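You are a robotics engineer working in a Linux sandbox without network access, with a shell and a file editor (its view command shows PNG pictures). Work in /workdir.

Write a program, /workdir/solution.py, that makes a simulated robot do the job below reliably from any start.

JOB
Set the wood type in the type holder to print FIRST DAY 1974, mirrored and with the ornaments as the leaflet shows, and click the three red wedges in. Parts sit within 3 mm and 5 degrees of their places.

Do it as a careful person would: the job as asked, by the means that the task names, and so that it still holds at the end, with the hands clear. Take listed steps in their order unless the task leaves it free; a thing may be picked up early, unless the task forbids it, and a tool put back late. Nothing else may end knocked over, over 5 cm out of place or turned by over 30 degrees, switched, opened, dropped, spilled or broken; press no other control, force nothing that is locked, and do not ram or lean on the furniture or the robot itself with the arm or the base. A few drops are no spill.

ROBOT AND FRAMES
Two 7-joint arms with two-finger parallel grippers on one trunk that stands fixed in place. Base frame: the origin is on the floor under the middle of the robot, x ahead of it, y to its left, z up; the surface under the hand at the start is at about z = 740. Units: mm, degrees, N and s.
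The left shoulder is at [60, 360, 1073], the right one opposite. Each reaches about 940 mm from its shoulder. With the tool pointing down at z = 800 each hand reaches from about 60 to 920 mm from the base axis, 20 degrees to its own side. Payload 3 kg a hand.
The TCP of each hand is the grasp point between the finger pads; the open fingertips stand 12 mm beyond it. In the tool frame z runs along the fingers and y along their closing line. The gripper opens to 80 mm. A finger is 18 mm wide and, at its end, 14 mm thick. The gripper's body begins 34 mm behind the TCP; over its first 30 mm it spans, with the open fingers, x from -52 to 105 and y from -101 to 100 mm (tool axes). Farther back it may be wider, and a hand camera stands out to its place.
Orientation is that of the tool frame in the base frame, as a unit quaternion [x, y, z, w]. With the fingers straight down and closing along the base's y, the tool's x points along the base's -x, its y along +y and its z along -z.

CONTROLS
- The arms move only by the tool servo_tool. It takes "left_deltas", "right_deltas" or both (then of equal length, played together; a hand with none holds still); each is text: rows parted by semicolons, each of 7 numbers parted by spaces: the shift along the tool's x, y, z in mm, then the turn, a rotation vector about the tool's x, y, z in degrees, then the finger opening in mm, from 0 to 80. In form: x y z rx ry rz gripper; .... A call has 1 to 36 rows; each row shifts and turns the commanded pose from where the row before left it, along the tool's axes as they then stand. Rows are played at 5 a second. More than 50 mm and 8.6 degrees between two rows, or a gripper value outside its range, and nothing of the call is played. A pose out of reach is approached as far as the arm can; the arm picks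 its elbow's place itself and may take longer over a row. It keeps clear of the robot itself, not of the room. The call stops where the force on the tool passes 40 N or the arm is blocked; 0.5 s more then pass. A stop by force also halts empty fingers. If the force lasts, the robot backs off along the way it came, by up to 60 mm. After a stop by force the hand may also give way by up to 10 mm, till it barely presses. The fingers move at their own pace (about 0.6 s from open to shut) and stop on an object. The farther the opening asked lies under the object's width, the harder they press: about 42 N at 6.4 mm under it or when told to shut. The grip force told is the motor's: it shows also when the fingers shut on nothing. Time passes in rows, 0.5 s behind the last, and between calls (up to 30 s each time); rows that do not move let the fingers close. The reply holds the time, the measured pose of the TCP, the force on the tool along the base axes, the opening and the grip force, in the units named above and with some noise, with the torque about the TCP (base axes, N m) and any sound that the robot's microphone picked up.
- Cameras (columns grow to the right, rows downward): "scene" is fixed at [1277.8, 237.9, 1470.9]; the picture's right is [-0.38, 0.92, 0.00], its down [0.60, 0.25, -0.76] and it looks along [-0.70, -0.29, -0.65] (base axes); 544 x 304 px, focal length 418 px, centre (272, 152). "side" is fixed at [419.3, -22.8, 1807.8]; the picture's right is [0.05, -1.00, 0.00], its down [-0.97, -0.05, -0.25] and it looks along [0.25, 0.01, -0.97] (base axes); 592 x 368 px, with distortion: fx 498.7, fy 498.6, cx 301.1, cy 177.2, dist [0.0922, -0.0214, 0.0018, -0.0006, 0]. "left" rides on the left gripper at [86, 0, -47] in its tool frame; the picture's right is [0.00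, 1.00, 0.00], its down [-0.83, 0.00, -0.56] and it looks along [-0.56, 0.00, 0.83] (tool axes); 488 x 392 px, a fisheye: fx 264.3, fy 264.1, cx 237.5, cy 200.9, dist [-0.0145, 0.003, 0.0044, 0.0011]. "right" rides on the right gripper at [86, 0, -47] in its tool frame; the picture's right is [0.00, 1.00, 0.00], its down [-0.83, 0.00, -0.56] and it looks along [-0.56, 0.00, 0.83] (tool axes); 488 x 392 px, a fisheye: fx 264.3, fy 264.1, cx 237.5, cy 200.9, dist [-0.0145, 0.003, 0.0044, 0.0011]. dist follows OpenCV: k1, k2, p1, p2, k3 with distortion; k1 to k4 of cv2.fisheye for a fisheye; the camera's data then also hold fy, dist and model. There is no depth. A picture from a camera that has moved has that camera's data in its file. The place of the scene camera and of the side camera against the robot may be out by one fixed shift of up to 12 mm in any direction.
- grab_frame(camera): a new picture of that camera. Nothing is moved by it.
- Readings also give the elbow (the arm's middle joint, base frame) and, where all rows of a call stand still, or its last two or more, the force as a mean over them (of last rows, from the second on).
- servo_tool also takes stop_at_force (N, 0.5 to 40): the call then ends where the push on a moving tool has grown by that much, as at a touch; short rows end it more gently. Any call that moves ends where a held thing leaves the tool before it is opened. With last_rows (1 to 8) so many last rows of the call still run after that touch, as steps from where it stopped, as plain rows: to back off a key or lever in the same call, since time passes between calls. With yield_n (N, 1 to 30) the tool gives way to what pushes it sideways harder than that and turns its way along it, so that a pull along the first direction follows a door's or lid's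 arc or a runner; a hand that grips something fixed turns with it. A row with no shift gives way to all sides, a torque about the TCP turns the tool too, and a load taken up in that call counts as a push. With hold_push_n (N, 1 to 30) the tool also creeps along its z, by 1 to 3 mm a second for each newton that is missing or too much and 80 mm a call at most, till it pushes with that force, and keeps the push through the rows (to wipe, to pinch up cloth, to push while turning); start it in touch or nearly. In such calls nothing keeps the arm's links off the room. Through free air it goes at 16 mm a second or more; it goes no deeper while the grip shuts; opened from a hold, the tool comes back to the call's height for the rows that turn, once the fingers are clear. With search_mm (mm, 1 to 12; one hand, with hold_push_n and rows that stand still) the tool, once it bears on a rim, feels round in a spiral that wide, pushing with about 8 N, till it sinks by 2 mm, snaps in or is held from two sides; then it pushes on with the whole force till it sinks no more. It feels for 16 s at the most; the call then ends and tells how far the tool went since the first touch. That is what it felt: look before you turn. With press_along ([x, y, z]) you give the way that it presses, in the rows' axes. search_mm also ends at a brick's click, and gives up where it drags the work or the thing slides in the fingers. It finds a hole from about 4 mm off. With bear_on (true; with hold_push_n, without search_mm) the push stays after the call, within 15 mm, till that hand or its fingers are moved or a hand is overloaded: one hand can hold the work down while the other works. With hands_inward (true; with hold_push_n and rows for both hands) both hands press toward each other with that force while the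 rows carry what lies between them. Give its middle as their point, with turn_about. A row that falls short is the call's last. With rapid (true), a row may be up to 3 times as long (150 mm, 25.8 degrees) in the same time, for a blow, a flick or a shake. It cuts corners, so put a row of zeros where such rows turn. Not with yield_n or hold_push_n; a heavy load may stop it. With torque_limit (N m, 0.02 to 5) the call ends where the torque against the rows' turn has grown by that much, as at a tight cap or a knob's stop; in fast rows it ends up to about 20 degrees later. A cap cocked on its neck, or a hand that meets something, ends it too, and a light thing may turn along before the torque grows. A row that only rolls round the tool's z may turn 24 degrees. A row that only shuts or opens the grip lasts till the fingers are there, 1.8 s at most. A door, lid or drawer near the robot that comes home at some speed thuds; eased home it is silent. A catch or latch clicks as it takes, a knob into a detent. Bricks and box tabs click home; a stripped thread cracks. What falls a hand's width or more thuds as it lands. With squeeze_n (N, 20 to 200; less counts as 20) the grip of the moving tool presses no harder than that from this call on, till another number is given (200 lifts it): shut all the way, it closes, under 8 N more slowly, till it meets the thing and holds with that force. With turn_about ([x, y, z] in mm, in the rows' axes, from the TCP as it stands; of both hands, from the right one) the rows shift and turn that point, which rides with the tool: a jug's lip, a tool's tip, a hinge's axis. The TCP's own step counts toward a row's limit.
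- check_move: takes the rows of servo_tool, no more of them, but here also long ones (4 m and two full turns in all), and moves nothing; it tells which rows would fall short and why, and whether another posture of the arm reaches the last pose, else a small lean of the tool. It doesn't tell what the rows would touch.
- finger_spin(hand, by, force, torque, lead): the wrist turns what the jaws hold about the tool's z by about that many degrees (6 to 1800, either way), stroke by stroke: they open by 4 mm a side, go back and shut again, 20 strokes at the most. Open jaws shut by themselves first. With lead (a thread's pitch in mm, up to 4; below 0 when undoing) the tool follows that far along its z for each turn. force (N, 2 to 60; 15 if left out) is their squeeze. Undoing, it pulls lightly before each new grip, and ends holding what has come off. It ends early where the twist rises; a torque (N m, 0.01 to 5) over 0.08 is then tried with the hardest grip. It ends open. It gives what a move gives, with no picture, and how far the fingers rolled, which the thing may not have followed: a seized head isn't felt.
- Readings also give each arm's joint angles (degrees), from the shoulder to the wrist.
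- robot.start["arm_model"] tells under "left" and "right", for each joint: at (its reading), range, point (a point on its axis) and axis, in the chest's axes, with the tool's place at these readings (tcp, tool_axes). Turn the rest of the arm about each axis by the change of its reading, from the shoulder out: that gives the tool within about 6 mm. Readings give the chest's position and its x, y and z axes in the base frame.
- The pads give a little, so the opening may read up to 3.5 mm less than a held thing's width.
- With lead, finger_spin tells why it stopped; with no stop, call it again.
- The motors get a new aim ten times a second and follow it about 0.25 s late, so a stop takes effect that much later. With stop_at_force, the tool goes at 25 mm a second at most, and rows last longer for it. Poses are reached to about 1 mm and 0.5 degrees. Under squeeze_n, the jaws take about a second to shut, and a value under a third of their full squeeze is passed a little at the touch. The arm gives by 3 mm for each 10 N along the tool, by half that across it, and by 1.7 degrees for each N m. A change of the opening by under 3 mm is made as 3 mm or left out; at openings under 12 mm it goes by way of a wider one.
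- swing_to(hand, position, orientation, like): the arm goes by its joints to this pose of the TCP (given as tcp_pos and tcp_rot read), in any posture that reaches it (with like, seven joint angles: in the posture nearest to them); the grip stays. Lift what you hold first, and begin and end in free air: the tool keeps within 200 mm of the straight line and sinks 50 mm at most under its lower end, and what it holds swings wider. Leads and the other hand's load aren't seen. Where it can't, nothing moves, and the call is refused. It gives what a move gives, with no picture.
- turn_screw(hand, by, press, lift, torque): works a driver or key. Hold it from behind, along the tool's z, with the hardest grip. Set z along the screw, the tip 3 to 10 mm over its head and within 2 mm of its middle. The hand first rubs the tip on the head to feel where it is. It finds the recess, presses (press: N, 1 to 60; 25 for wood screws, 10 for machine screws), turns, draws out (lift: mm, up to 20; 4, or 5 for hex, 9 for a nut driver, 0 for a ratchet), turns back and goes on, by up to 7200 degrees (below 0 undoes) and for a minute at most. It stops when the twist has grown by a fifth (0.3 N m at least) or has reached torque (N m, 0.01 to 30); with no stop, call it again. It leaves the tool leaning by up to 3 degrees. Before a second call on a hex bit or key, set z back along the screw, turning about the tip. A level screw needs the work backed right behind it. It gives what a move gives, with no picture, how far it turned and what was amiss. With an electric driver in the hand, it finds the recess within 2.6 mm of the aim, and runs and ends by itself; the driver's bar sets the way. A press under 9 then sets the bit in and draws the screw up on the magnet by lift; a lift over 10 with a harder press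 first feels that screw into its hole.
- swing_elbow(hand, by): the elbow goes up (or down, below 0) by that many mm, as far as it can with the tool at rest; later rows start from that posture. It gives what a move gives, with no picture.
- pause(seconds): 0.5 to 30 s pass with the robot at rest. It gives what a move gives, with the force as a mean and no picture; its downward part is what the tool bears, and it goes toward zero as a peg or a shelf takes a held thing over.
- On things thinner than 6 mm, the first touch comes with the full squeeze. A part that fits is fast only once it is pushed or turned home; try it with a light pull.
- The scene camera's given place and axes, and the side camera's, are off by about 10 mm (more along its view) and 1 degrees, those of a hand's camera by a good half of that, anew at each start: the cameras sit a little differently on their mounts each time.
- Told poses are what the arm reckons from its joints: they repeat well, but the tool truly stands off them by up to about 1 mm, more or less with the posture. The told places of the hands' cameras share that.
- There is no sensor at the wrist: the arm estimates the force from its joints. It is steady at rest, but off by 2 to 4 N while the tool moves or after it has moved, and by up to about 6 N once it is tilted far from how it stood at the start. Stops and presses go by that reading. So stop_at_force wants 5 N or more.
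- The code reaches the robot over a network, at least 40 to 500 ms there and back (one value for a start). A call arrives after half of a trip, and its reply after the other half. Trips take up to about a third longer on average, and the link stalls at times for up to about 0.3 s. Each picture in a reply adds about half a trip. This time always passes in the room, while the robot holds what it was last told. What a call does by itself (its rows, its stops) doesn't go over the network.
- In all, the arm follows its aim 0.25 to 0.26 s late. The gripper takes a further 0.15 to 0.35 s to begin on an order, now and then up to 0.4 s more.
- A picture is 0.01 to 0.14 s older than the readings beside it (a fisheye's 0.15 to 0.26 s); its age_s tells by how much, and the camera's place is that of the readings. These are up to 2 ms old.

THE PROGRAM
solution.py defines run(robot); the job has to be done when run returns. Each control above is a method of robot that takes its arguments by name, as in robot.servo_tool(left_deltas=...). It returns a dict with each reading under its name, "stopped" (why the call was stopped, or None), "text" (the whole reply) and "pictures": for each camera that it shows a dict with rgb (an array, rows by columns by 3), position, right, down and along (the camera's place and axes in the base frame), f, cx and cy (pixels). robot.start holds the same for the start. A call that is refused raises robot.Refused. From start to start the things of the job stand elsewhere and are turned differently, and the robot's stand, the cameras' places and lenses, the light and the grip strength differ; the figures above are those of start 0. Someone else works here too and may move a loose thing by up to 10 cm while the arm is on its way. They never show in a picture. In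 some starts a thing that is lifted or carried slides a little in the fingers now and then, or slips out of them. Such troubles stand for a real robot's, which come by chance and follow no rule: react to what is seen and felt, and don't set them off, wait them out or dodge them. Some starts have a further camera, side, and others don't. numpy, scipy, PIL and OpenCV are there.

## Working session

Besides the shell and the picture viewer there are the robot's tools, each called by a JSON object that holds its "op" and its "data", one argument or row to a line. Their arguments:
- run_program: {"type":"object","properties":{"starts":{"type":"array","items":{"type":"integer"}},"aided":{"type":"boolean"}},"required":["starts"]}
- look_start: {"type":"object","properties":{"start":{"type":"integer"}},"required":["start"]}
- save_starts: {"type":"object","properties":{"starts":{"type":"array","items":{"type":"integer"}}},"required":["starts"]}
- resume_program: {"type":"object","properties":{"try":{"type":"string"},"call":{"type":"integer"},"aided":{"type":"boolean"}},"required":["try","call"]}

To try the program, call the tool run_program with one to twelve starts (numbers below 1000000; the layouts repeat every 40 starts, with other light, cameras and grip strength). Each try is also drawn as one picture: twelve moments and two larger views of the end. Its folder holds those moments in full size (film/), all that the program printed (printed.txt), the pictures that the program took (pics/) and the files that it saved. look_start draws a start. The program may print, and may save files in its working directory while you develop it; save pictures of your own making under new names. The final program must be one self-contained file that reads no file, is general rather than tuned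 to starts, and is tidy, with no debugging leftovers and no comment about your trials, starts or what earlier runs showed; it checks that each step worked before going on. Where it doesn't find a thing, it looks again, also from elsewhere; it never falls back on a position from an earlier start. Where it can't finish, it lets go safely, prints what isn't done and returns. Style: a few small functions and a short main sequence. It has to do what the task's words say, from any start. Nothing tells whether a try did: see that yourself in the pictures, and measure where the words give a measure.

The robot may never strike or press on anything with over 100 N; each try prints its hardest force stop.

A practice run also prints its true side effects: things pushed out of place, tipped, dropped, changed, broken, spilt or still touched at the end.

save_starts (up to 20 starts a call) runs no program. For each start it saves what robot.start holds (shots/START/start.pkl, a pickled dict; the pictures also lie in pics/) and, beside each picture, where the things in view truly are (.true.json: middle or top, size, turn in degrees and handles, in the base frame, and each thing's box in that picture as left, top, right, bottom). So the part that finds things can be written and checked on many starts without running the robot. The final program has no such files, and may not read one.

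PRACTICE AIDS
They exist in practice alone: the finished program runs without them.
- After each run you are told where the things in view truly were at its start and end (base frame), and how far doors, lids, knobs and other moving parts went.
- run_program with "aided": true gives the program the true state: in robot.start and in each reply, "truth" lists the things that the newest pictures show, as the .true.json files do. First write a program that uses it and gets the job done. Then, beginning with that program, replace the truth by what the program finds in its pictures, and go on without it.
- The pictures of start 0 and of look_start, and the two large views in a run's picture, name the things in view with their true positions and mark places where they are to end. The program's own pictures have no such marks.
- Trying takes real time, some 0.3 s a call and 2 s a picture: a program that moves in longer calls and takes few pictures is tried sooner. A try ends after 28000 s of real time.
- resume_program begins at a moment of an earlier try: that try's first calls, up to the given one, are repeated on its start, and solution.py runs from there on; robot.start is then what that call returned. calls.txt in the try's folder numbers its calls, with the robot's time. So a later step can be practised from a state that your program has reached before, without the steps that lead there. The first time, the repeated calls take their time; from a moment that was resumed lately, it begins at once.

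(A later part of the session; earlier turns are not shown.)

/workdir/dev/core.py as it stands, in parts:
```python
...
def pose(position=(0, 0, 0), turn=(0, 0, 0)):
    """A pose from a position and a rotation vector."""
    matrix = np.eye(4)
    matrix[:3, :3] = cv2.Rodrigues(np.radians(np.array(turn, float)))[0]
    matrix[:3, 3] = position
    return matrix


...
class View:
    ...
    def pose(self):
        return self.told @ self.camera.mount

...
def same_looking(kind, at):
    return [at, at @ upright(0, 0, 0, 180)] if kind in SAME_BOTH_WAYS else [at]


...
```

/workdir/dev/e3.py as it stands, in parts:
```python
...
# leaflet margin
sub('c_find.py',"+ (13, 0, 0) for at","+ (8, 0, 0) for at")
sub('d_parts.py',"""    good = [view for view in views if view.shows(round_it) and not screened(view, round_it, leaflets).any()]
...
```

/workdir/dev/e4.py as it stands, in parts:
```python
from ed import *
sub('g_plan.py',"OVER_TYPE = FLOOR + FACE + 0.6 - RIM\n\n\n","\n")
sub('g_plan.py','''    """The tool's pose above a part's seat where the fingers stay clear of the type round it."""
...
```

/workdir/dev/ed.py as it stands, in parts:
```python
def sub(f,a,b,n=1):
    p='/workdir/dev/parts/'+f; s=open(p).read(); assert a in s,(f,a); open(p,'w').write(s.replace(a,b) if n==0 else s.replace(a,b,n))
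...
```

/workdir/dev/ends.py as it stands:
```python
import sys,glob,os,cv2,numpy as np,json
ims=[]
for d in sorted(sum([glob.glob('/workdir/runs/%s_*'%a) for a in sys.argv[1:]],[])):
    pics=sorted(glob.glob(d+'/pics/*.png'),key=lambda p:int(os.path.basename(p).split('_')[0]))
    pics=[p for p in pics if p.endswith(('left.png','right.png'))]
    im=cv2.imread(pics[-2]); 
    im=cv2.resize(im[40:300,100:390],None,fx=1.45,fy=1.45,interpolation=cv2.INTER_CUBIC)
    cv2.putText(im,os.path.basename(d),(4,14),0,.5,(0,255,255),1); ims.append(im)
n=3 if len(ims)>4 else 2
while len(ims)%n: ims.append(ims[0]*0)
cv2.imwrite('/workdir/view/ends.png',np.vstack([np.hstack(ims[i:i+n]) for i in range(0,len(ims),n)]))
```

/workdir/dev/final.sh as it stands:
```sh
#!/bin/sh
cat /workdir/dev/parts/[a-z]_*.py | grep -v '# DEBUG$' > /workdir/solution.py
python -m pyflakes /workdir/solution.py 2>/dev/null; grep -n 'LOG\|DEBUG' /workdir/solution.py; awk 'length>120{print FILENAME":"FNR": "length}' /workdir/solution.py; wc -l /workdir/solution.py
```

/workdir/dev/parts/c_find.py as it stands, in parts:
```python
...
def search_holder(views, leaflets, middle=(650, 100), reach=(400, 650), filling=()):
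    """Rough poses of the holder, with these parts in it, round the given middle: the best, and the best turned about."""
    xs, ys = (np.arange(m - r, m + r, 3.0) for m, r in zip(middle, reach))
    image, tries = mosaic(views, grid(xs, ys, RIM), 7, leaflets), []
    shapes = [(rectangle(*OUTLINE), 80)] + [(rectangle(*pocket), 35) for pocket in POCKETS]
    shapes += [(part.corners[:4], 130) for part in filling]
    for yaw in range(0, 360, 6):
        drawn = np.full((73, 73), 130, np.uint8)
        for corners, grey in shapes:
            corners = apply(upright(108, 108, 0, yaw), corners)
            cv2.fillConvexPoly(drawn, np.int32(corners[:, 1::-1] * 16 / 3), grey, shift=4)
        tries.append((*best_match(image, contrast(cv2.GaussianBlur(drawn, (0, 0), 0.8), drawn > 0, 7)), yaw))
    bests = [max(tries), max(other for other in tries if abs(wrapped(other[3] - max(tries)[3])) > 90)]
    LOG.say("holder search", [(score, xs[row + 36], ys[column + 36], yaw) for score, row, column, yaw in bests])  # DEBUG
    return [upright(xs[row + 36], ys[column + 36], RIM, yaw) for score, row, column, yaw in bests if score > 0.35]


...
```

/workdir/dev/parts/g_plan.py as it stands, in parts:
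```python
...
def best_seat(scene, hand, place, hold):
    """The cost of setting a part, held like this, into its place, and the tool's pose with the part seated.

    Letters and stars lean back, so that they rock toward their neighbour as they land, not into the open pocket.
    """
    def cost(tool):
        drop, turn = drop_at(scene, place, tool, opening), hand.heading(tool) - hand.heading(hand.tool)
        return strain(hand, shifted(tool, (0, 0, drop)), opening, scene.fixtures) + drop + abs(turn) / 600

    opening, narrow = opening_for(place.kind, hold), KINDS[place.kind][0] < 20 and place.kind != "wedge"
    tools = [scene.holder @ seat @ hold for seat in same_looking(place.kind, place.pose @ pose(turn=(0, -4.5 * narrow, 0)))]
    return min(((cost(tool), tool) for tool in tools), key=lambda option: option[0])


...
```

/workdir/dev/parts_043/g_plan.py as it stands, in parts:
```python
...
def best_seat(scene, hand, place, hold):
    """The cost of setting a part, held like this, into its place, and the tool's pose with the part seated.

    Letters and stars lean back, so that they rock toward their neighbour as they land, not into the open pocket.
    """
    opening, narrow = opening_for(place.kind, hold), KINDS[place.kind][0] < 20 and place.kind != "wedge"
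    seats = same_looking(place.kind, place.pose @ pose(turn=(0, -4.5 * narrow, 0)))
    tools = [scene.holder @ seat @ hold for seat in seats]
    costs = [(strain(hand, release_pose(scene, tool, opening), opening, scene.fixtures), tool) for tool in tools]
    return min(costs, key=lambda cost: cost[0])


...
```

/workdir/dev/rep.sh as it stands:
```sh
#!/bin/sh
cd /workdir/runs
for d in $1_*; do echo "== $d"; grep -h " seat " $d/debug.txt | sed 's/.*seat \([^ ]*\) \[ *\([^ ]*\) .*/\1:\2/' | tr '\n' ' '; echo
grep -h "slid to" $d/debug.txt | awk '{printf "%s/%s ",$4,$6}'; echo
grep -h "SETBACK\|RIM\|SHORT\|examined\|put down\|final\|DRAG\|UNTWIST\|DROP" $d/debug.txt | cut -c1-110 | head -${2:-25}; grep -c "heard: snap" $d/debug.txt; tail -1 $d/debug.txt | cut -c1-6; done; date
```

```bash
cd /workdir/dev; python - <<'EOF'
from ed import *
sub('c_find.py','''"""Rough poses of the holder, with these parts in it, round the given middle: the best, and the best turned about."""''','''"""Rough poses of the holder with these parts in it, round the given middle: the best for each way round."""''')
sub('g_plan.py','''    tools = [scene.holder @ seat @ hold for seat in same_looking(place.kind, place.pose @ pose(turn=(0, -4.5 * narrow, 0)))]
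''','''    seats = same_looking(place.kind, place.pose @ pose(turn=(0, -4.5 * narrow, 0)))
    tools = [scene.holder @ seat @ hold for seat in seats]
''')
EOF
sh final.sh; sh build.sh; grep ' holder \[' ../runs/04[124]*/debug.txt | awk '$NF<0.78' | cut -c1-140
```

```text
1807 /workdir/solution.py
../runs/041_start150/debug.txt: 890 holder [669.18   5.4  762.14] yaw -91.20 tilt [-0.    0.01] share 0.71
../runs/041_start150/debug.txt: 934 holder [668.64   4.68 762.56] yaw -91.41 tilt [-0.01  0.01] share 0.76
../runs/041_start186/debug.txt: 993 holder [675.83 110.9  761.95] yaw -87.78 tilt [-0. -0.] share 0.73
../runs/042_start151/debug.txt:1126 holder [665.12 101.67 762.14] yaw -93.04 tilt [-0.01  0.  ] share 0.71
../runs/042_start151/debug.txt:1162 holder [665.45 102.36 762.09] yaw -93.07 tilt [0.01 0.  ] share 0.64
../runs/042_start162/debug.txt: 816 holder [708.01  35.07 761.74] yaw 175.90 tilt [-0.09  0.1 ] share 0.77
../runs/042_start162/debug.txt: 831 holder [708.03  35.04 761.82] yaw 175.83 tilt [-0.05  0.02] share 0.77
../runs/042_start162/debug.txt:1199 holder [707.67  34.62 761.96] yaw 175.94 tilt [-0.06 -0.  ] share 0.76
../runs/042_start184/debug.txt:1165 holder [675.59 140.77 762.11] yaw -90.18 tilt [0.04 0.  ] share 0.77
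../runs/044_start1005/debug.txt:1102 holder [814.12 224.17 762.36] yaw -122.03 tilt [-0.01 -0.02] share 0.77
../runs/044_start1005/debug.txt:1114 holder [814.46 224.18 762.16] yaw -122.11 tilt [-0.02 -0.01] share 0.65
```

{"op": "run_program", "data": {
  "starts": [1011,1012,1013,1014,1015,1016,1017,1018]
}}

```text
start 1011: the program ran to its end; ended at 1087 s after 513 calls; force stops 0; side effects: none; picture: runs/045_start1011/film.png
truly, at the start (base frame, mm): type holder middle [664.0, 24.0, 751.0], turned 83.0 degrees; letter f type middle [709.0, 177.0, 752.0], turned 143.0 degrees; letter i type middle [759.0, -110.0, 752.0], turned 69.0 degrees; letter r type middle [510.0, 357.0, 752.0], turned 66.0 degrees; letter s type middle [686.0, -334.0, 752.0], turned 135.0 degrees; letter t type middle [458.0, -38.0, 752.0], turned 78.0 degrees; letter d type middle [722.0, -169.0, 752.0], turned -127.0 degrees; letter a type middle [552.0, -2.0, 752.0], turned 12.0 degrees; letter y type middle [780.0, 78.0, 752.0], turned 126.0 degrees; post horn type middle [575.0, -278.0, 752.0], turned 148.0 degrees; star type middle [584.0, 213.0, 752.0], turned 58.0 degrees; figure one type middle [758.0, -160.0, 752.0], turned 173.0 degrees; figure nine type middle [827.0, 324.0, 752.0], turned 0.0 degrees; figure seven type middle [517.0, 58.0, 752.0], turned 18.0 degrees; figure four type middle [452.0, 167.0, 752.0], turned -122.0 degrees; star type middle [786.0, 127.0, 752.0], turned -80.0 degrees
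truly, at the end (base frame, mm): type holder middle [664.0, 24.0, 751.0], turned 83.0 degrees; letter f type middle [638.0, 86.0, 762.0], turned 83.0 degrees; letter i type middle [636.0, 75.0, 762.0], turned 83.0 degrees; letter r type middle [635.0, 62.0, 762.0], turned 83.0 degrees; letter s type middle [634.0, 48.0, 762.0], turned 83.0 degrees; letter t type middle [632.0, 33.0, 762.0], turned 83.0 degrees; letter d type middle [671.0, 88.0, 762.0], turned 83.0 degrees; letter a type middle [670.0, 71.0, 762.0], turned 83.0 degrees; letter y type middle [668.0, 55.0, 762.0], turned 83.0 degrees; post horn type middle [665.0, 30.0, 762.0], turned 83.0 degrees; star type middle [705.0, 86.0, 762.0], turned 83.0 degrees; figure one type middle [704.0, 72.0, 762.0], turned 83.0 degrees; figure nine type middle [702.0, 60.0, 762.0], turned 83.0 degrees; figure seven type middle [700.0, 46.0, 762.0], turned 83.0 degrees; figure four type middle [698.0, 30.0, 762.0], turned 83.0 degrees; star type middle [696.0, 14.0, 762.0], turned -97.0 degrees
The type is set and the three wedges have clicked in.

start 1012: the program ran to its end; ended at 889 s after 467 calls; force stops 0; side effects: none; picture: runs/045_start1012/film.png
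truly, at the start (base frame, mm): type holder middle [659.0, 68.0, 751.0], turned 88.0 degrees; letter f type middle [610.0, -105.0, 752.0], turned -139.0 degrees; letter i type middle [775.0, 149.0, 752.0], turned 0.0 degrees; letter r type middle [488.0, 292.0, 752.0], turned 10.0 degrees; letter s type middle [778.0, -103.0, 752.0], turned -160.0 degrees; letter t type middle [497.0, 68.0, 752.0], turned 85.0 degrees; letter d type middle [628.0, -187.0, 752.0], turned -24.0 degrees; letter a type middle [750.0, -6.0, 752.0], turned 146.0 degrees; letter y type middle [756.0, 54.0, 752.0], turned -122.0 degrees; post horn type middle [765.0, -341.0, 752.0], turned -84.0 degrees; star type middle [689.0, 371.0, 752.0], turned -121.0 degrees; figure one type middle [723.0, -224.0, 752.0], turned -73.0 degrees; figure nine type middle [845.0, 295.0, 752.0], turned 60.0 degrees; figure seven type middle [669.0, 238.0, 752.0], turned 5.0 degrees; figure four type middle [423.0, 215.0, 752.0], turned 117.0 degrees; star type middle [569.0, 198.0, 752.0], turned 27.0 degrees
truly, at the end (base frame, mm): type holder middle [659.0, 68.0, 751.0], turned 88.0 degrees; letter f type middle [627.0, 127.0, 762.0], turned 87.0 degrees; letter i type middle [626.0, 115.0, 762.0], turned -93.0 degrees; letter r type middle [626.0, 103.0, 762.0], turned 88.0 degrees; letter s type middle [625.0, 88.0, 762.0], turned -92.0 degrees; letter t type middle [625.0, 73.0, 762.0], turned 88.0 degrees; letter d type middle [660.0, 132.0, 762.0], turned 88.0 degrees; letter a type middle [660.0, 115.0, 762.0], turned 88.0 degrees; letter y type middle [660.0, 99.0, 762.0], turned 88.0 degrees; post horn type middle [659.0, 74.0, 762.0], turned 88.0 degrees; star type middle [694.0, 134.0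, 762.0], turned 88.0 degrees; figure one type middle [694.0, 120.0, 762.0], turned 88.0 degrees; figure nine type middle [693.0, 107.0, 762.0], turned 89.0 degrees; figure seven type middle [693.0, 93.0, 762.0], turned 89.0 degrees; figure four type middle [692.0, 78.0, 762.0], turned 89.0 degrees; star type middle [692.0, 62.0, 762.0], turned -91.0 degrees
The type is set and the three wedges have clicked in.

start 1013: the program ran to its end; ended at 951 s after 495 calls; force stops 0; side effects: none; picture: runs/045_start1013/film.png
truly, at the start (base frame, mm): type holder middle [500.0, 188.0, 751.0], turned -164.0 degrees; letter f type middle [688.0, -158.0, 752.0], turned -38.0 degrees; letter i type middle [710.0, 208.0, 752.0], turned -144.0 degrees; letter r type middle [698.0, 439.0, 752.0], turned 108.0 degrees; letter s type middle [690.0, -215.0, 752.0], turned -56.0 degrees; letter t type middle [785.0, 344.0, 752.0], turned -18.0 degrees; letter d type middle [737.0, 134.0, 752.0], turned -8.0 degrees; letter a type middle [608.0, -68.0, 752.0], turned -158.0 degrees; letter y type middle [831.0, 403.0, 752.0], turned 165.0 degrees; post horn type middle [664.0, 63.0, 752.0], turned -139.0 degrees; star type middle [599.0, 352.0, 752.0], turned 131.0 degrees; figure one type middle [668.0, -281.0, 752.0], turned -108.0 degrees; figure nine type middle [666.0, 295.0, 752.0], turned 153.0 degrees; figure seven type middle [768.0, 94.0, 752.0], turned 74.0 degrees; figure four type middle [645.0, 410.0, 752.0], turned 126.0 degrees; star type middle [672.0, 128.0, 752.0], turned -104.0 degrees
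truly, at the end (base frame, mm): type holder middle [500.0, 188.0, 751.0], turned -164.0 degrees; letter f type middle [454.0, 139.0, 762.0], turned -163.0 degrees; letter i type middle [465.0, 143.0, 762.0], turned 17.0 degrees; letter r type middle [477.0, 146.0, 762.0], turned -163.0 degrees; letter s type middle [491.0, 150.0, 762.0], turned -163.0 degrees; letter t type middle [506.0, 155.0, 762.0], turned -163.0 degrees; letter d type middle [439.0, 170.0, 762.0], turned -164.0 degrees; letter a type middle [455.0, 175.0, 762.0], turned -164.0 degrees; letter y type middle [471.0, 179.0, 762.0], turned -164.0 degrees; post horn type middle [495.0, 186.0, 762.0], turned -164.0 degrees; star type middle [427.0, 201.0, 762.0], turned -164.0 degrees; figure one type middle [440.0, 205.0, 762.0], turned -163.0 degrees; figure nine type middle [452.0, 209.0, 762.0], turned -163.0 degrees; figure seven type middle [466.0, 212.0, 762.0], turned -163.0 degrees; figure four type middle [481.0, 217.0, 762.0], turned -163.0 degrees; star type middle [496.0, 221.0, 762.0], turned -163.0 degrees
While setting the star: the star isn't as it was seen before.
The type is set and the three wedges have clicked in.

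start 1014: the program ran to its end; ended at 1021 s after 520 calls; force stops 0; side effects: none; picture: runs/045_start1014/film.png
truly, at the start (base frame, mm): type holder middle [673.0, -8.0, 751.0], turned -92.0 degrees; letter f type middle [776.0, 213.0, 752.0], turned -92.0 degrees; letter i type middle [584.0, -100.0, 752.0], turned -95.0 degrees; letter r type middle [718.0, 310.0, 752.0], turned 113.0 degrees; letter s type middle [757.0, 128.0, 752.0], turned 20.0 degrees; letter t type middle [658.0, 141.0, 752.0], turned 176.0 degrees; letter d type middle [710.0, -148.0, 752.0], turned -34.0 degrees; letter a type middle [555.0, 109.0, 752.0], turned -28.0 degrees; letter y type middle [541.0, 172.0, 752.0], turned 35.0 degrees; post horn type middle [409.0, -221.0, 752.0], turned 4.0 degrees; star type middle [694.0, 370.0, 752.0], turned 118.0 degrees; figure one type middle [848.0, -307.0, 752.0], turned -117.0 degrees; figure nine type middle [789.0, 297.0, 752.0], turned 31.0 degrees; figure seven type middle [723.0, 237.0, 752.0], turned 106.0 degrees; figure four type middle [619.0, 166.0, 752.0], turned 141.0 degrees; star type middle [622.0, 121.0, 752.0], turned -101.0 degrees
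truly, at the end (base frame, mm): type holder middle [673.0, -8.0, 751.0], turned -92.0 degrees; letter f type middle [705.0, -67.0, 762.0], turned -92.0 degrees; letter i type middle [705.0, -56.0, 762.0], turned -92.0 degrees; letter r type middle [706.0, -43.0, 762.0], turned -92.0 degrees; letter s type middle [706.0, -28.0, 762.0], turned -93.0 degrees; letter t type middle [707.0, -13.0, 762.0], turned -92.0 degrees; letter d type middle [671.0, -72.0, 762.0], turned -92.0 degrees; letter a type middle [672.0, -56.0, 762.0], turned -92.0 degrees; letter y type middle [672.0, -39.0, 762.0], turned -92.0 degrees; post horn type middle [673.0, -14.0, 762.0], turned -92.0 degrees; star type middle [637.0, -74.0, 762.0], turned 88.0 degrees; figure one type middle [638.0, -60.0, 762.0], turned -92.0 degrees; figure nine type middle [639.0, -47.0, 762.0], turned -92.0 degrees; figure seven type middle [639.0, -33.0, 762.0], turned -92.0 degrees; figure four type middle [639.0, -18.0, 762.0], turned -92.0 degrees; star type middle [640.0, -2.0, 762.0], turned -92.0 degrees
The type is set and the three wedges have clicked in.

start 1015: the program ran to its end; ended at 945 s after 475 calls; force stops 0; side effects: none; picture: runs/045_start1015/film.png
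truly, at the start (base frame, mm): type holder middle [722.0, 175.0, 751.0], turned -121.0 degrees; letter f type middle [544.0, -124.0, 752.0], turned -54.0 degrees; letter i type middle [828.0, 472.0, 752.0], turned -118.0 degrees; letter r type middle [610.0, 497.0, 752.0], turned 3.0 degrees; letter s type middle [596.0, 133.0, 752.0], turned 65.0 degrees; letter t type middle [620.0, 387.0, 752.0], turned 161.0 degrees; letter d type middle [851.0, -159.0, 752.0], turned -56.0 degrees; letter a type middle [535.0, 99.0, 752.0], turned -25.0 degrees; letter y type middle [587.0, 342.0, 752.0], turned 169.0 degrees; post horn type middle [481.0, 208.0, 752.0], turned 171.0 degrees; star type middle [513.0, 389.0, 752.0], turned 62.0 degrees; figure one type middle [617.0, -195.0, 752.0], turned -57.0 degrees; figure nine type middle [710.0, 533.0, 752.0], turned 53.0 degrees; figure seven type middle [810.0, 309.0, 752.0], turned -115.0 degrees; figure four type middle [767.0, 408.0, 752.0], turned -20.0 degrees; star type middle [568.0, 296.0, 752.0], turned -98.0 degrees
truly, at the end (base frame, mm): type holder middle [722.0, 175.0, 751.0], turned -121.0 degrees; letter f type middle [721.0, 108.0, 762.0], turned -121.0 degrees; letter i type middle [727.0, 118.0, 762.0], turned -121.0 degrees; letter r type middle [733.0, 129.0, 762.0], turned -121.0 degrees; letter s type middle [741.0, 141.0, 762.0], turned -121.0 degrees; letter t type middle [749.0, 154.0, 762.0], turned -121.0 degrees; letter d type middle [689.0, 120.0, 762.0], turned -121.0 degrees; letter a type middle [698.0, 135.0, 762.0], turned -121.0 degrees; letter y type middle [706.0, 149.0, 762.0], turned -121.0 degrees; post horn type middle [719.0, 170.0, 762.0], turned -121.0 degrees;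 star type middle [696.0, 197.0, 762.0], turned 59.0 degrees; figure one type middle [666.0, 148.0, 762.0], turned -121.0 degrees; figure nine type middle [672.0, 159.0, 762.0], turned -121.0 degrees; figure seven type middle [680.0, 170.0, 762.0], turned -121.0 degrees; figure four type middle [688.0, 183.0, 762.0], turned -121.0 degrees; star type middle [659.0, 136.0, 762.0], turned -121.0 degrees
The type is set and the three wedges have clicked in.

start 1016: the program ran to its end; ended at 908 s after 502 calls; force stops 0; side effects: none; picture: runs/045_start1016/film.png
truly, at the start (base frame, mm): type holder middle [675.0, 90.0, 751.0], turned -90.0 degrees; letter f type middle [919.0, -168.0, 752.0], turned 40.0 degrees; letter i type middle [625.0, 240.0, 752.0], turned 98.0 degrees; letter r type middle [594.0, 422.0, 752.0], turned -140.0 degrees; letter s type middle [787.0, -83.0, 752.0], turned 90.0 degrees; letter t type middle [513.0, 24.0, 752.0], turned -80.0 degrees; letter d type middle [663.0, -300.0, 752.0], turned -158.0 degrees; letter a type middle [783.0, 121.0, 752.0], turned -66.0 degrees; letter y type middle [561.0, 177.0, 752.0], turned -17.0 degrees; post horn type middle [657.0, 302.0, 752.0], turned 75.0 degrees; star type middle [547.0, 388.0, 752.0], turned -119.0 degrees; figure one type middle [695.0, 225.0, 752.0], turned 100.0 degrees; figure nine type middle [549.0, 334.0, 752.0], turned 47.0 degrees; figure seven type middle [524.0, 108.0, 752.0], turned 142.0 degrees; figure four type middle [511.0, 153.0, 752.0], turned -144.0 degrees; star type middle [737.0, 267.0, 752.0], turned -70.0 degrees
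truly, at the end (base frame, mm): type holder middle [675.0, 90.0, 751.0], turned -90.0 degrees; letter f type middle [708.0, 33.0, 762.0], turned -90.0 degrees; letter i type middle [709.0, 44.0, 762.0], turned 90.0 degrees; letter r type middle [708.0, 57.0, 762.0], turned -90.0 degrees; letter s type middle [709.0, 71.0, 762.0], turned 90.0 degrees; letter t type middle [709.0, 86.0, 762.0], turned -90.0 degrees; letter d type middle [675.0, 27.0, 762.0], turned -90.0 degrees; letter a type middle [675.0, 43.0, 762.0], turned -90.0 degrees; letter y type middle [675.0, 60.0, 762.0], turned -90.0 degrees; post horn type middle [675.0, 85.0, 762.0], turned -90.0 degrees; star type middle [642.0, 96.0, 762.0], turned -90.0 degrees; figure one type middle [642.0, 38.0, 762.0], turned -90.0 degrees; figure nine type middle [641.0, 50.0, 762.0], turned -90.0 degrees; figure seven type middle [642.0, 64.0, 762.0], turned -89.0 degrees; figure four type middle [641.0, 79.0, 762.0], turned -89.0 degrees; star type middle [641.0, 24.0, 762.0], turned -90.0 degrees
The type is set and the three wedges have clicked in.

start 1017: the program ran to its end; ended at 992 s after 561 calls; force stops 0; side effects: none; picture: runs/045_start1017/film.png
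truly, at the start (base frame, mm): type holder middle [730.0, 98.0, 751.0], turned -88.0 degrees; letter f type middle [610.0, 119.0, 752.0], turned 129.0 degrees; letter i type middle [843.0, -87.0, 752.0], turned 107.0 degrees; letter r type middle [546.0, 296.0, 752.0], turned -121.0 degrees; letter s type middle [639.0, -218.0, 752.0], turned 26.0 degrees; letter t type middle [591.0, 15.0, 752.0], turned 65.0 degrees; letter d type middle [634.0, 205.0, 752.0], turned -170.0 degrees; letter a type middle [575.0, -23.0, 752.0], turned 71.0 degrees; letter y type middle [874.0, 386.0, 752.0], turned -55.0 degrees; post horn type middle [547.0, -270.0, 752.0], turned -71.0 degrees; star type middle [588.0, 479.0, 752.0], turned 58.0 degrees; figure one type middle [685.0, -25.0, 752.0], turned -94.0 degrees; figure nine type middle [618.0, 400.0, 752.0], turned 113.0 degrees; figure seven type middle [838.0, 243.0, 752.0], turned 14.0 degrees; figure four type middle [791.0, 315.0, 752.0], turned 135.0 degrees; star type middle [673.0, 270.0, 752.0], turned -64.0 degrees
truly, at the end (base frame, mm): type holder middle [730.0, 98.0, 751.0], turned -88.0 degrees; letter f type middle [766.0, 41.0, 762.0], turned -88.0 degrees; letter i type middle [765.0, 53.0, 762.0], turned 92.0 degrees; letter r type middle [765.0, 65.0, 762.0], turned -88.0 degrees; letter s type middle [764.0, 80.0, 762.0], turned 92.0 degrees; letter t type middle [763.0, 95.0, 762.0], turned -88.0 degrees; letter d type middle [732.0, 34.0, 762.0], turned -88.0 degrees; letter a type middle [731.0, 51.0, 762.0], turned -88.0 degrees; letter y type middle [731.0, 67.0, 762.0], turned -88.0 degrees; post horn type middle [730.0, 92.0, 762.0], turned -88.0 degrees; star type middle [699.0,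 30.0, 762.0], turned -88.0 degrees; figure one type middle [699.0, 44.0, 762.0], turned -88.0 degrees; figure nine type middle [698.0, 57.0, 762.0], turned -88.0 degrees; figure seven type middle [697.0, 71.0, 762.0], turned -88.0 degrees; figure four type middle [697.0, 86.0, 762.0], turned -89.0 degrees; star type middle [696.0, 103.0, 762.0], turned -89.0 degrees
The type is set and the three wedges have clicked in.

start 1018: the program ran to its end; ended at 919 s after 523 calls; force stops 0; side effects: none; picture: runs/045_start1018/film.png
truly, at the start (base frame, mm): type holder middle [688.0, 61.0, 751.0], turned -82.0 degrees; letter f type middle [639.0, -97.0, 752.0], turned -66.0 degrees; letter i type middle [799.0, 121.0, 752.0], turned 153.0 degrees; letter r type middle [810.0, 325.0, 752.0], turned -1.0 degrees; letter s type middle [559.0, 91.0, 752.0], turned 15.0 degrees; letter t type middle [693.0, 276.0, 752.0], turned -27.0 degrees; letter d type middle [792.0, 25.0, 752.0], turned 24.0 degrees; letter a type middle [490.0, 52.0, 752.0], turned -145.0 degrees; letter y type middle [574.0, 267.0, 752.0], turned 101.0 degrees; post horn type middle [707.0, -193.0, 752.0], turned 2.0 degrees; star type middle [584.0, 478.0, 752.0], turned 99.0 degrees; figure one type middle [769.0, 210.0, 752.0], turned 94.0 degrees; figure nine type middle [695.0, 461.0, 752.0], turned 171.0 degrees; figure seven type middle [776.0, 270.0, 752.0], turned -7.0 degrees; figure four type middle [670.0, 217.0, 752.0], turned 118.0 degrees; star type middle [717.0, 228.0, 752.0], turned -162.0 degrees
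truly, at the end (base frame, mm): type holder middle [688.0, 61.0, 751.0], turned -82.0 degrees; letter f type middle [729.0, 7.0, 762.0], turned -82.0 degrees; letter i type middle [728.0, 19.0, 762.0], turned 98.0 degrees; letter r type middle [726.0, 31.0, 762.0], turned -82.0 degrees; letter s type middle [724.0, 46.0, 762.0], turned -82.0 degrees; letter t type middle [722.0, 61.0, 762.0], turned -82.0 degrees; letter d type middle [696.0, -3.0, 762.0], turned -82.0 degrees; letter a type middle [694.0, 14.0, 762.0], turned -82.0 degrees; letter y type middle [692.0, 30.0, 762.0], turned -82.0 degrees; post horn type middle [688.0, 55.0, 762.0], turned -82.0 degrees; star type middle [663.0, -10.0, 762.0], turned 97.0 degrees; figure one type middle [661.0, 4.0, 762.0], turned -83.0 degrees; figure nine type middle [660.0, 17.0, 762.0], turned -83.0 degrees; figure seven type middle [658.0, 31.0, 762.0], turned -83.0 degrees; figure four type middle [656.0, 46.0, 762.0], turned -83.0 degrees; star type middle [654.0, 62.0, 762.0], turned 98.0 degrees
The type is set and the three wedges have clicked in.
```

```bash
cd /workdir/dev; sh rep.sh 045 | grep -v 'put down\|final \[\]'; for d in ../runs/045_*; do grep -h ' aim ' $d/debug.txt | head -14 | awk '{printf "%s ",$5}'; grep -c 'calibration view' $d/debug.txt; done; grep ' holder \[' ../runs/045*/debug.txt | awk '$NF<0.78' | cut -c1-140; python ends.py 045
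```

```text
== 045_start1011
F:-1.92 I:-3.64 R:-1.46 S:-1.78 T:-1.94 D:-0.75 A:-0.24 Y:-0.44 horn:-1.87 star:-1.18 1:0.09 9:-0.56 7:-0.45 4:0.29 star:0.07 waves:-0.19 wedge:-0.03 wedge:-0.21 wedge:0.84 
-0.19/0.64 0.17/0.36 -0.51/-0.10 -0.40/-0.06 -0.25/-0.02 0.62/-0.27 0.06/-0.27 0.13/0.32 -0.56/0.45 -0.12/-0.62 -0.30/-0.31 0.18/-0.09 0.15/-0.04 0.12/-0.84 -0.03/-0.32 0.42/1.17 0.54/0.40 -0.26/-0.72 
 390 RIM 11.04
 592 examined S [633.07  44.82 760.12] yaw 83.2 up 1.00 misfit 0.16
 734 examined T [630.95  28.93 760.03] yaw 81.8 up 1.00 misfit 0.10
1004 examined horn [663.88  26.95 760.2 ] yaw 84.0 up 1.00 misfit 0.14
1100 RIM 11.15
3
1661  
== 045_start1012
F:-0.15 I:0.07 R:-1.04 S:-1.6 T:-1.63 D:-4.6 A:0.44 Y:0.29 horn:-1.64 star:0.05 1:-0.59 9:1.45 7:-0.54 4:-0.34 star:-0.34 waves:-0.37 wedge:-0.23 wedge:-0.07 wedge:0.19 
-0.09/-0.07 0.55/-0.01 0.00/-0.78 -0.18/0.46 -0.41/0.13 -0.04/0.22 0.33/-0.46 0.31/-0.41 -0.03/0.13 0.21/0.34 -0.07/-0.07 0.17/0.19 -0.51/0.17 -0.47/-0.43 -0.25/-0.30 -0.54/0.44 -0.19/0.05 0.26/0.21 
3
1404  
== 045_start1013
F:-0.5 I:-0.54 R:-0.61 S:-1.07 T:-0.67 D:-2.09 A:-1.25 Y:-0.86 horn:-1.11 star:-3.67 1:-0.54 9:0.31 7:-0.05 4:0.82 star:-0.02 waves:0.51 wedge:-0.35 wedge:-0.3 wedge:-0.19 
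-0.10/0.27 0.50/-0.46 0.72/-0.30 -0.26/1.03 0.02/-0.48 0.74/0.15 0.03/-0.54 0.36/-0.29 -0.30/-0.10 -0.46/-0.29 0.57/-0.01 0.08/0.02 0.44/-0.28 0.69/-0.45 -0.23/-0.24 -0.45/0.56 0.15/0.38 0.40/-0.63 
 810 SETBACK the star isn't as it was seen before
 841 examined star [584.73 415.28 750.2 ] yaw 144.6 up 1.00 misfit 0.09
3
1495  
== 045_start1014
F:-0.58 I:-0.24 R:-1.17 S:-0.04 T:-0.98 D:-0.58 A:0.06 Y:0.98 horn:-0.67 star:-0.6 1:0.52 9:0.42 7:0.58 4:-0.13 star:-0.51 waves:0.45 wedge:-0.09 wedge:0.01 wedge:0.05 
0.14/0.35 -0.40/0.26 -0.28/-0.31 0.48/-0.36 -0.37/-0.09 -0.47/-0.62 0.17/0.09 0.38/-0.32 0.38/0.63 0.23/-0.13 -0.24/0.42 0.05/-0.47 0.84/0.31 0.05/-0.08 -0.28/0.14 -0.04/-0.04 -0.42/-0.48 0.92/1.14 
3
1469  
== 045_start1015
F:-1.54 I:0.36 R:-0.13 S:-0.59 T:-1.39 D:-2.14 A:-0.54 Y:-0.15 horn:-1.13 star:-1.52 1:-0.48 9:0.3 7:-0.54 4:-0.3 star:-0.31 waves:-0.25 wedge:0.05 wedge:0.14 wedge:0.39 
-0.38/-0.58 0.68/-0.01 0.26/-0.09 0.56/0.03 -0.21/0.18 0.60/0.79 0.42/-0.16 -0.06/0.89 0.12/-0.33 -0.01/-0.21 0.37/-0.03 0.25/0.42 -0.22/-0.51 0.87/-0.07 -0.12/0.33 -0.07/0.16 -0.02/0.41 0.23/-0.41 
 450 RIM 10.69
 743 RIM 11.64
1182 RIM 11.55
3
1526  
== 045_start1016
F:-2.04 I:0.27 R:-1.12 S:-1.84 T:-1.18 D:-4.36 A:-0.25 Y:0.24 horn:-1.07 star:-4.08 1:-0.99 9:0.05 7:-0.18 4:0.87 star:-0.03 waves:0.95 wedge:0.15 wedge:0.1 wedge:0.55 
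0.24/0.31 0.58/-1.10 -0.01/-0.17 0.53/0.35 -0.13/0.49 0.06/-0.18 0.33/0.15 -0.17/-0.42 0.28/0.20 -0.22/0.19 -0.54/-0.06 0.01/-0.22 0.23/-0.12 -0.21/0.59 0.06/0.50 0.01/-0.45 0.40/-0.72 0.09/-0.51 
1385 RIM 11.83
3
1423  
== 045_start1017
F:-0.43 I:-0.43 R:-0.82 S:-0.63 T:-0.42 D:-4.13 A:0.47 Y:0. horn:-0.73 star:-0.32 1:0.82 9:-0.44 7:0.31 4:0.47 star:-0.47 waves:0.11 wedge:0.85 wedge:0.46 wedge:0.73 
-0.35/0.46 0.39/0.37 0.22/-0.12 0.07/-0.59 0.27/-0.12 -0.44/0.22 0.65/0.30 -0.07/0.32 -0.20/-0.69 0.48/-0.02 -0.09/0.68 0.57/0.17 -0.09/-0.37 0.50/0.19 0.32/-0.60 0.42/-0.32 -0.39/0.12 0.08/0.27 -0.46/0.05 
 674 RIM 12.01
 727 RIM 12.30
3
1501  
== 045_start1018
F:-0.82 I:-0.48 R:-0.76 S:-1.31 T:-0.22 D:-4.9 A:-1.85 Y:-1.4 horn:-0.52 star:-5.15 1:-0.98 9:0.89 7:-0.27 4:-0.46 star:-0.01 waves:-0.42 wedge:-0.19 wedge:0.2 wedge:-0.42 
-0.34/-0.34 -0.28/0.03 -0.10/-0.48 -0.36/-0.33 0.28/0.35 -0.12/0.40 -0.41/-0.02 -0.21/-0.35 -0.21/0.23 -0.58/0.13 -0.49/-0.73 0.72/-0.43 -0.07/0.31 -0.43/-0.18 0.02/0.54 0.47/0.20 0.16/0.00 0.37/-0.30 0.30/0.32 
3
1468  
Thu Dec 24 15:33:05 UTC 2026
1.80 1.80 1.80 1.80 1.80 1.80 1.80 1.80 1.80 1.80 11.59 8.70 8.79 8.47 10
1.80 1.80 1.80 1.80 1.80 1.80 1.80 1.80 1.80 1.80 8.90 8.93 8.19 8.08 10
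1.80 1.80 1.80 1.80 1.80 1.80 1.80 1.80 1.80 1.80 8.93 8.87 8.50 8.44 10
1.80 1.80 6.27 6.22 1.80 1.80 1.80 1.80 1.80 1.80 9.05 8.90 8.51 8.54 10
1.80 1.80 1.80 1.80 1.80 1.80 1.80 1.80 1.80 1.80 8.66 8.58 8.28 8.29 10
1.80 1.80 1.80 1.80 1.80 1.80 1.80 1.80 1.80 1.80 9.13 8.94 8.64 8.75 10
1.80 1.80 1.80 1.80 1.80 1.80 9.43 1.80 1.80 1.80 1.80 8.71 8.79 8.46 10
1.80 1.80 1.80 1.80 1.80 1.80 1.80 1.80 1.80 1.80 8.66 8.93 8.84 8.88 10
../runs/045_start1013/debug.txt:1302 holder [499.74 186.5  762.29] yaw -163.79 tilt [0.03 0.  ] share 0.77
../runs/045_start1013/debug.txt:1333 holder [500.62 188.31 762.03] yaw -163.86 tilt [0.02 0.04] share 0.76
../runs/045_start1016/debug.txt:1347 holder [674.64  90.24 762.2 ] yaw -90.28 tilt [-0.07  0.04] share 0.72
../runs/045_start1017/debug.txt:1453 holder [729.64  97.32 762.76] yaw -88.14 tilt [ 0.04 -0.01] share 0.77
../runs/045_start1017/debug.txt:1464 holder [729.69  97.48 762.64] yaw -88.13 tilt [ 0.02 -0.  ] share 0.74
```

View /workdir/view/ends.png

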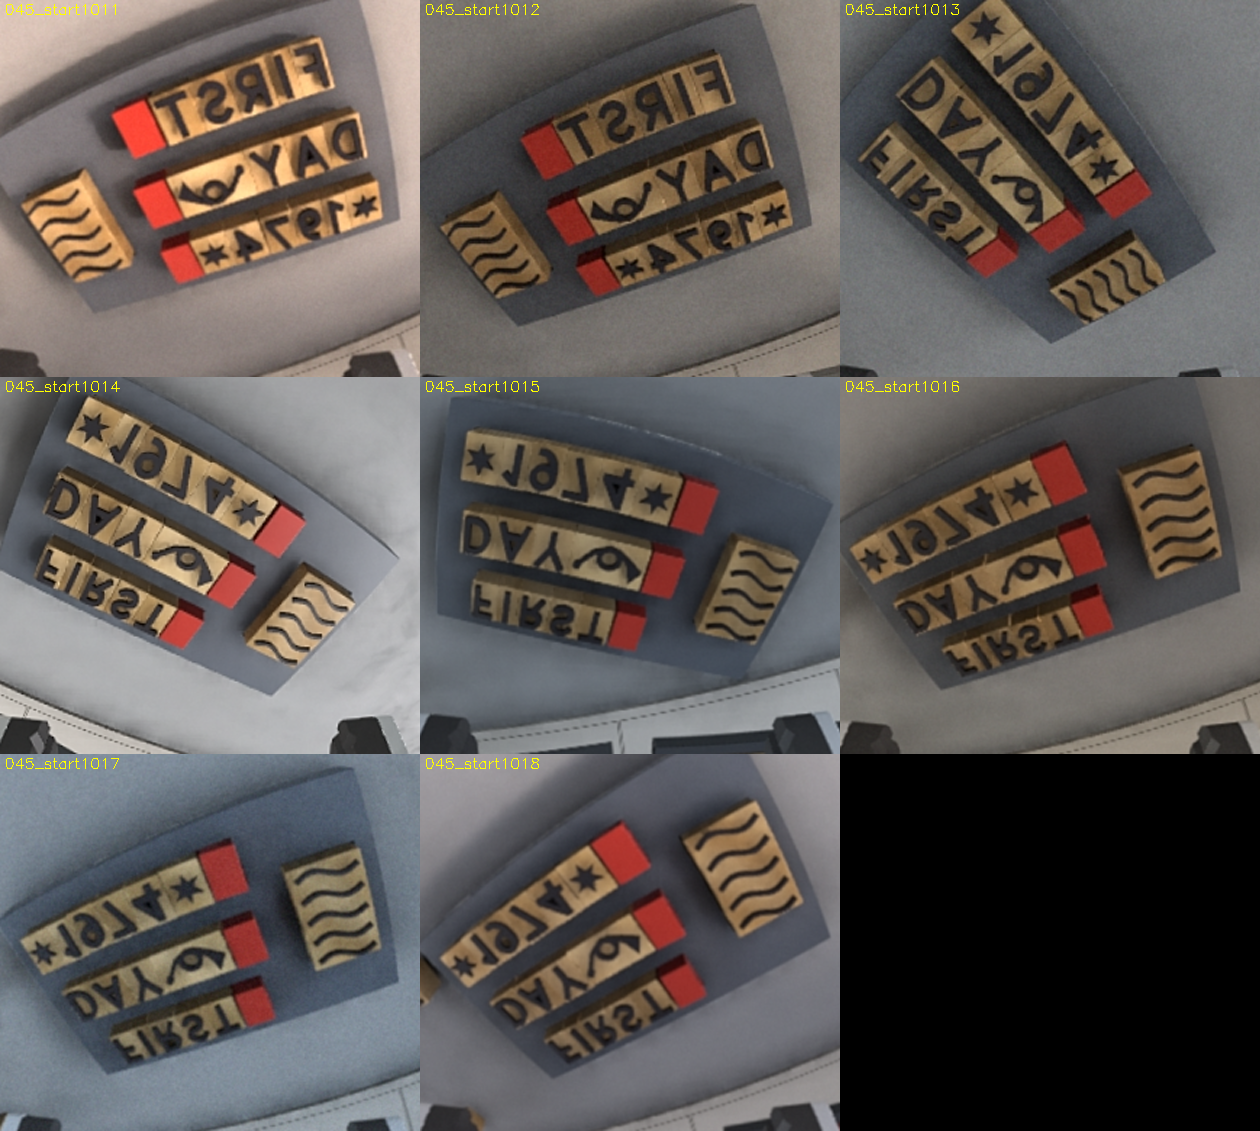

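```bash
cd /workdir/dev; cp -r parts parts_045; sh final.sh; python unused.py; wc /workdir/solution.py; grep -n "DEBUG\|dbg\|open(" /workdir/solution.py | head
```

```text
1807 /workdir/solution.py
def run
undefined set()
longest [(27, 'fit_holder'), (21, 'rim_in_view'), (20, 'find_leaflet'), (19, 'suspects'), (19, 'look_round'), (18, 'set_part')]
 1807 11083 85602 /workdir/solution.py
```

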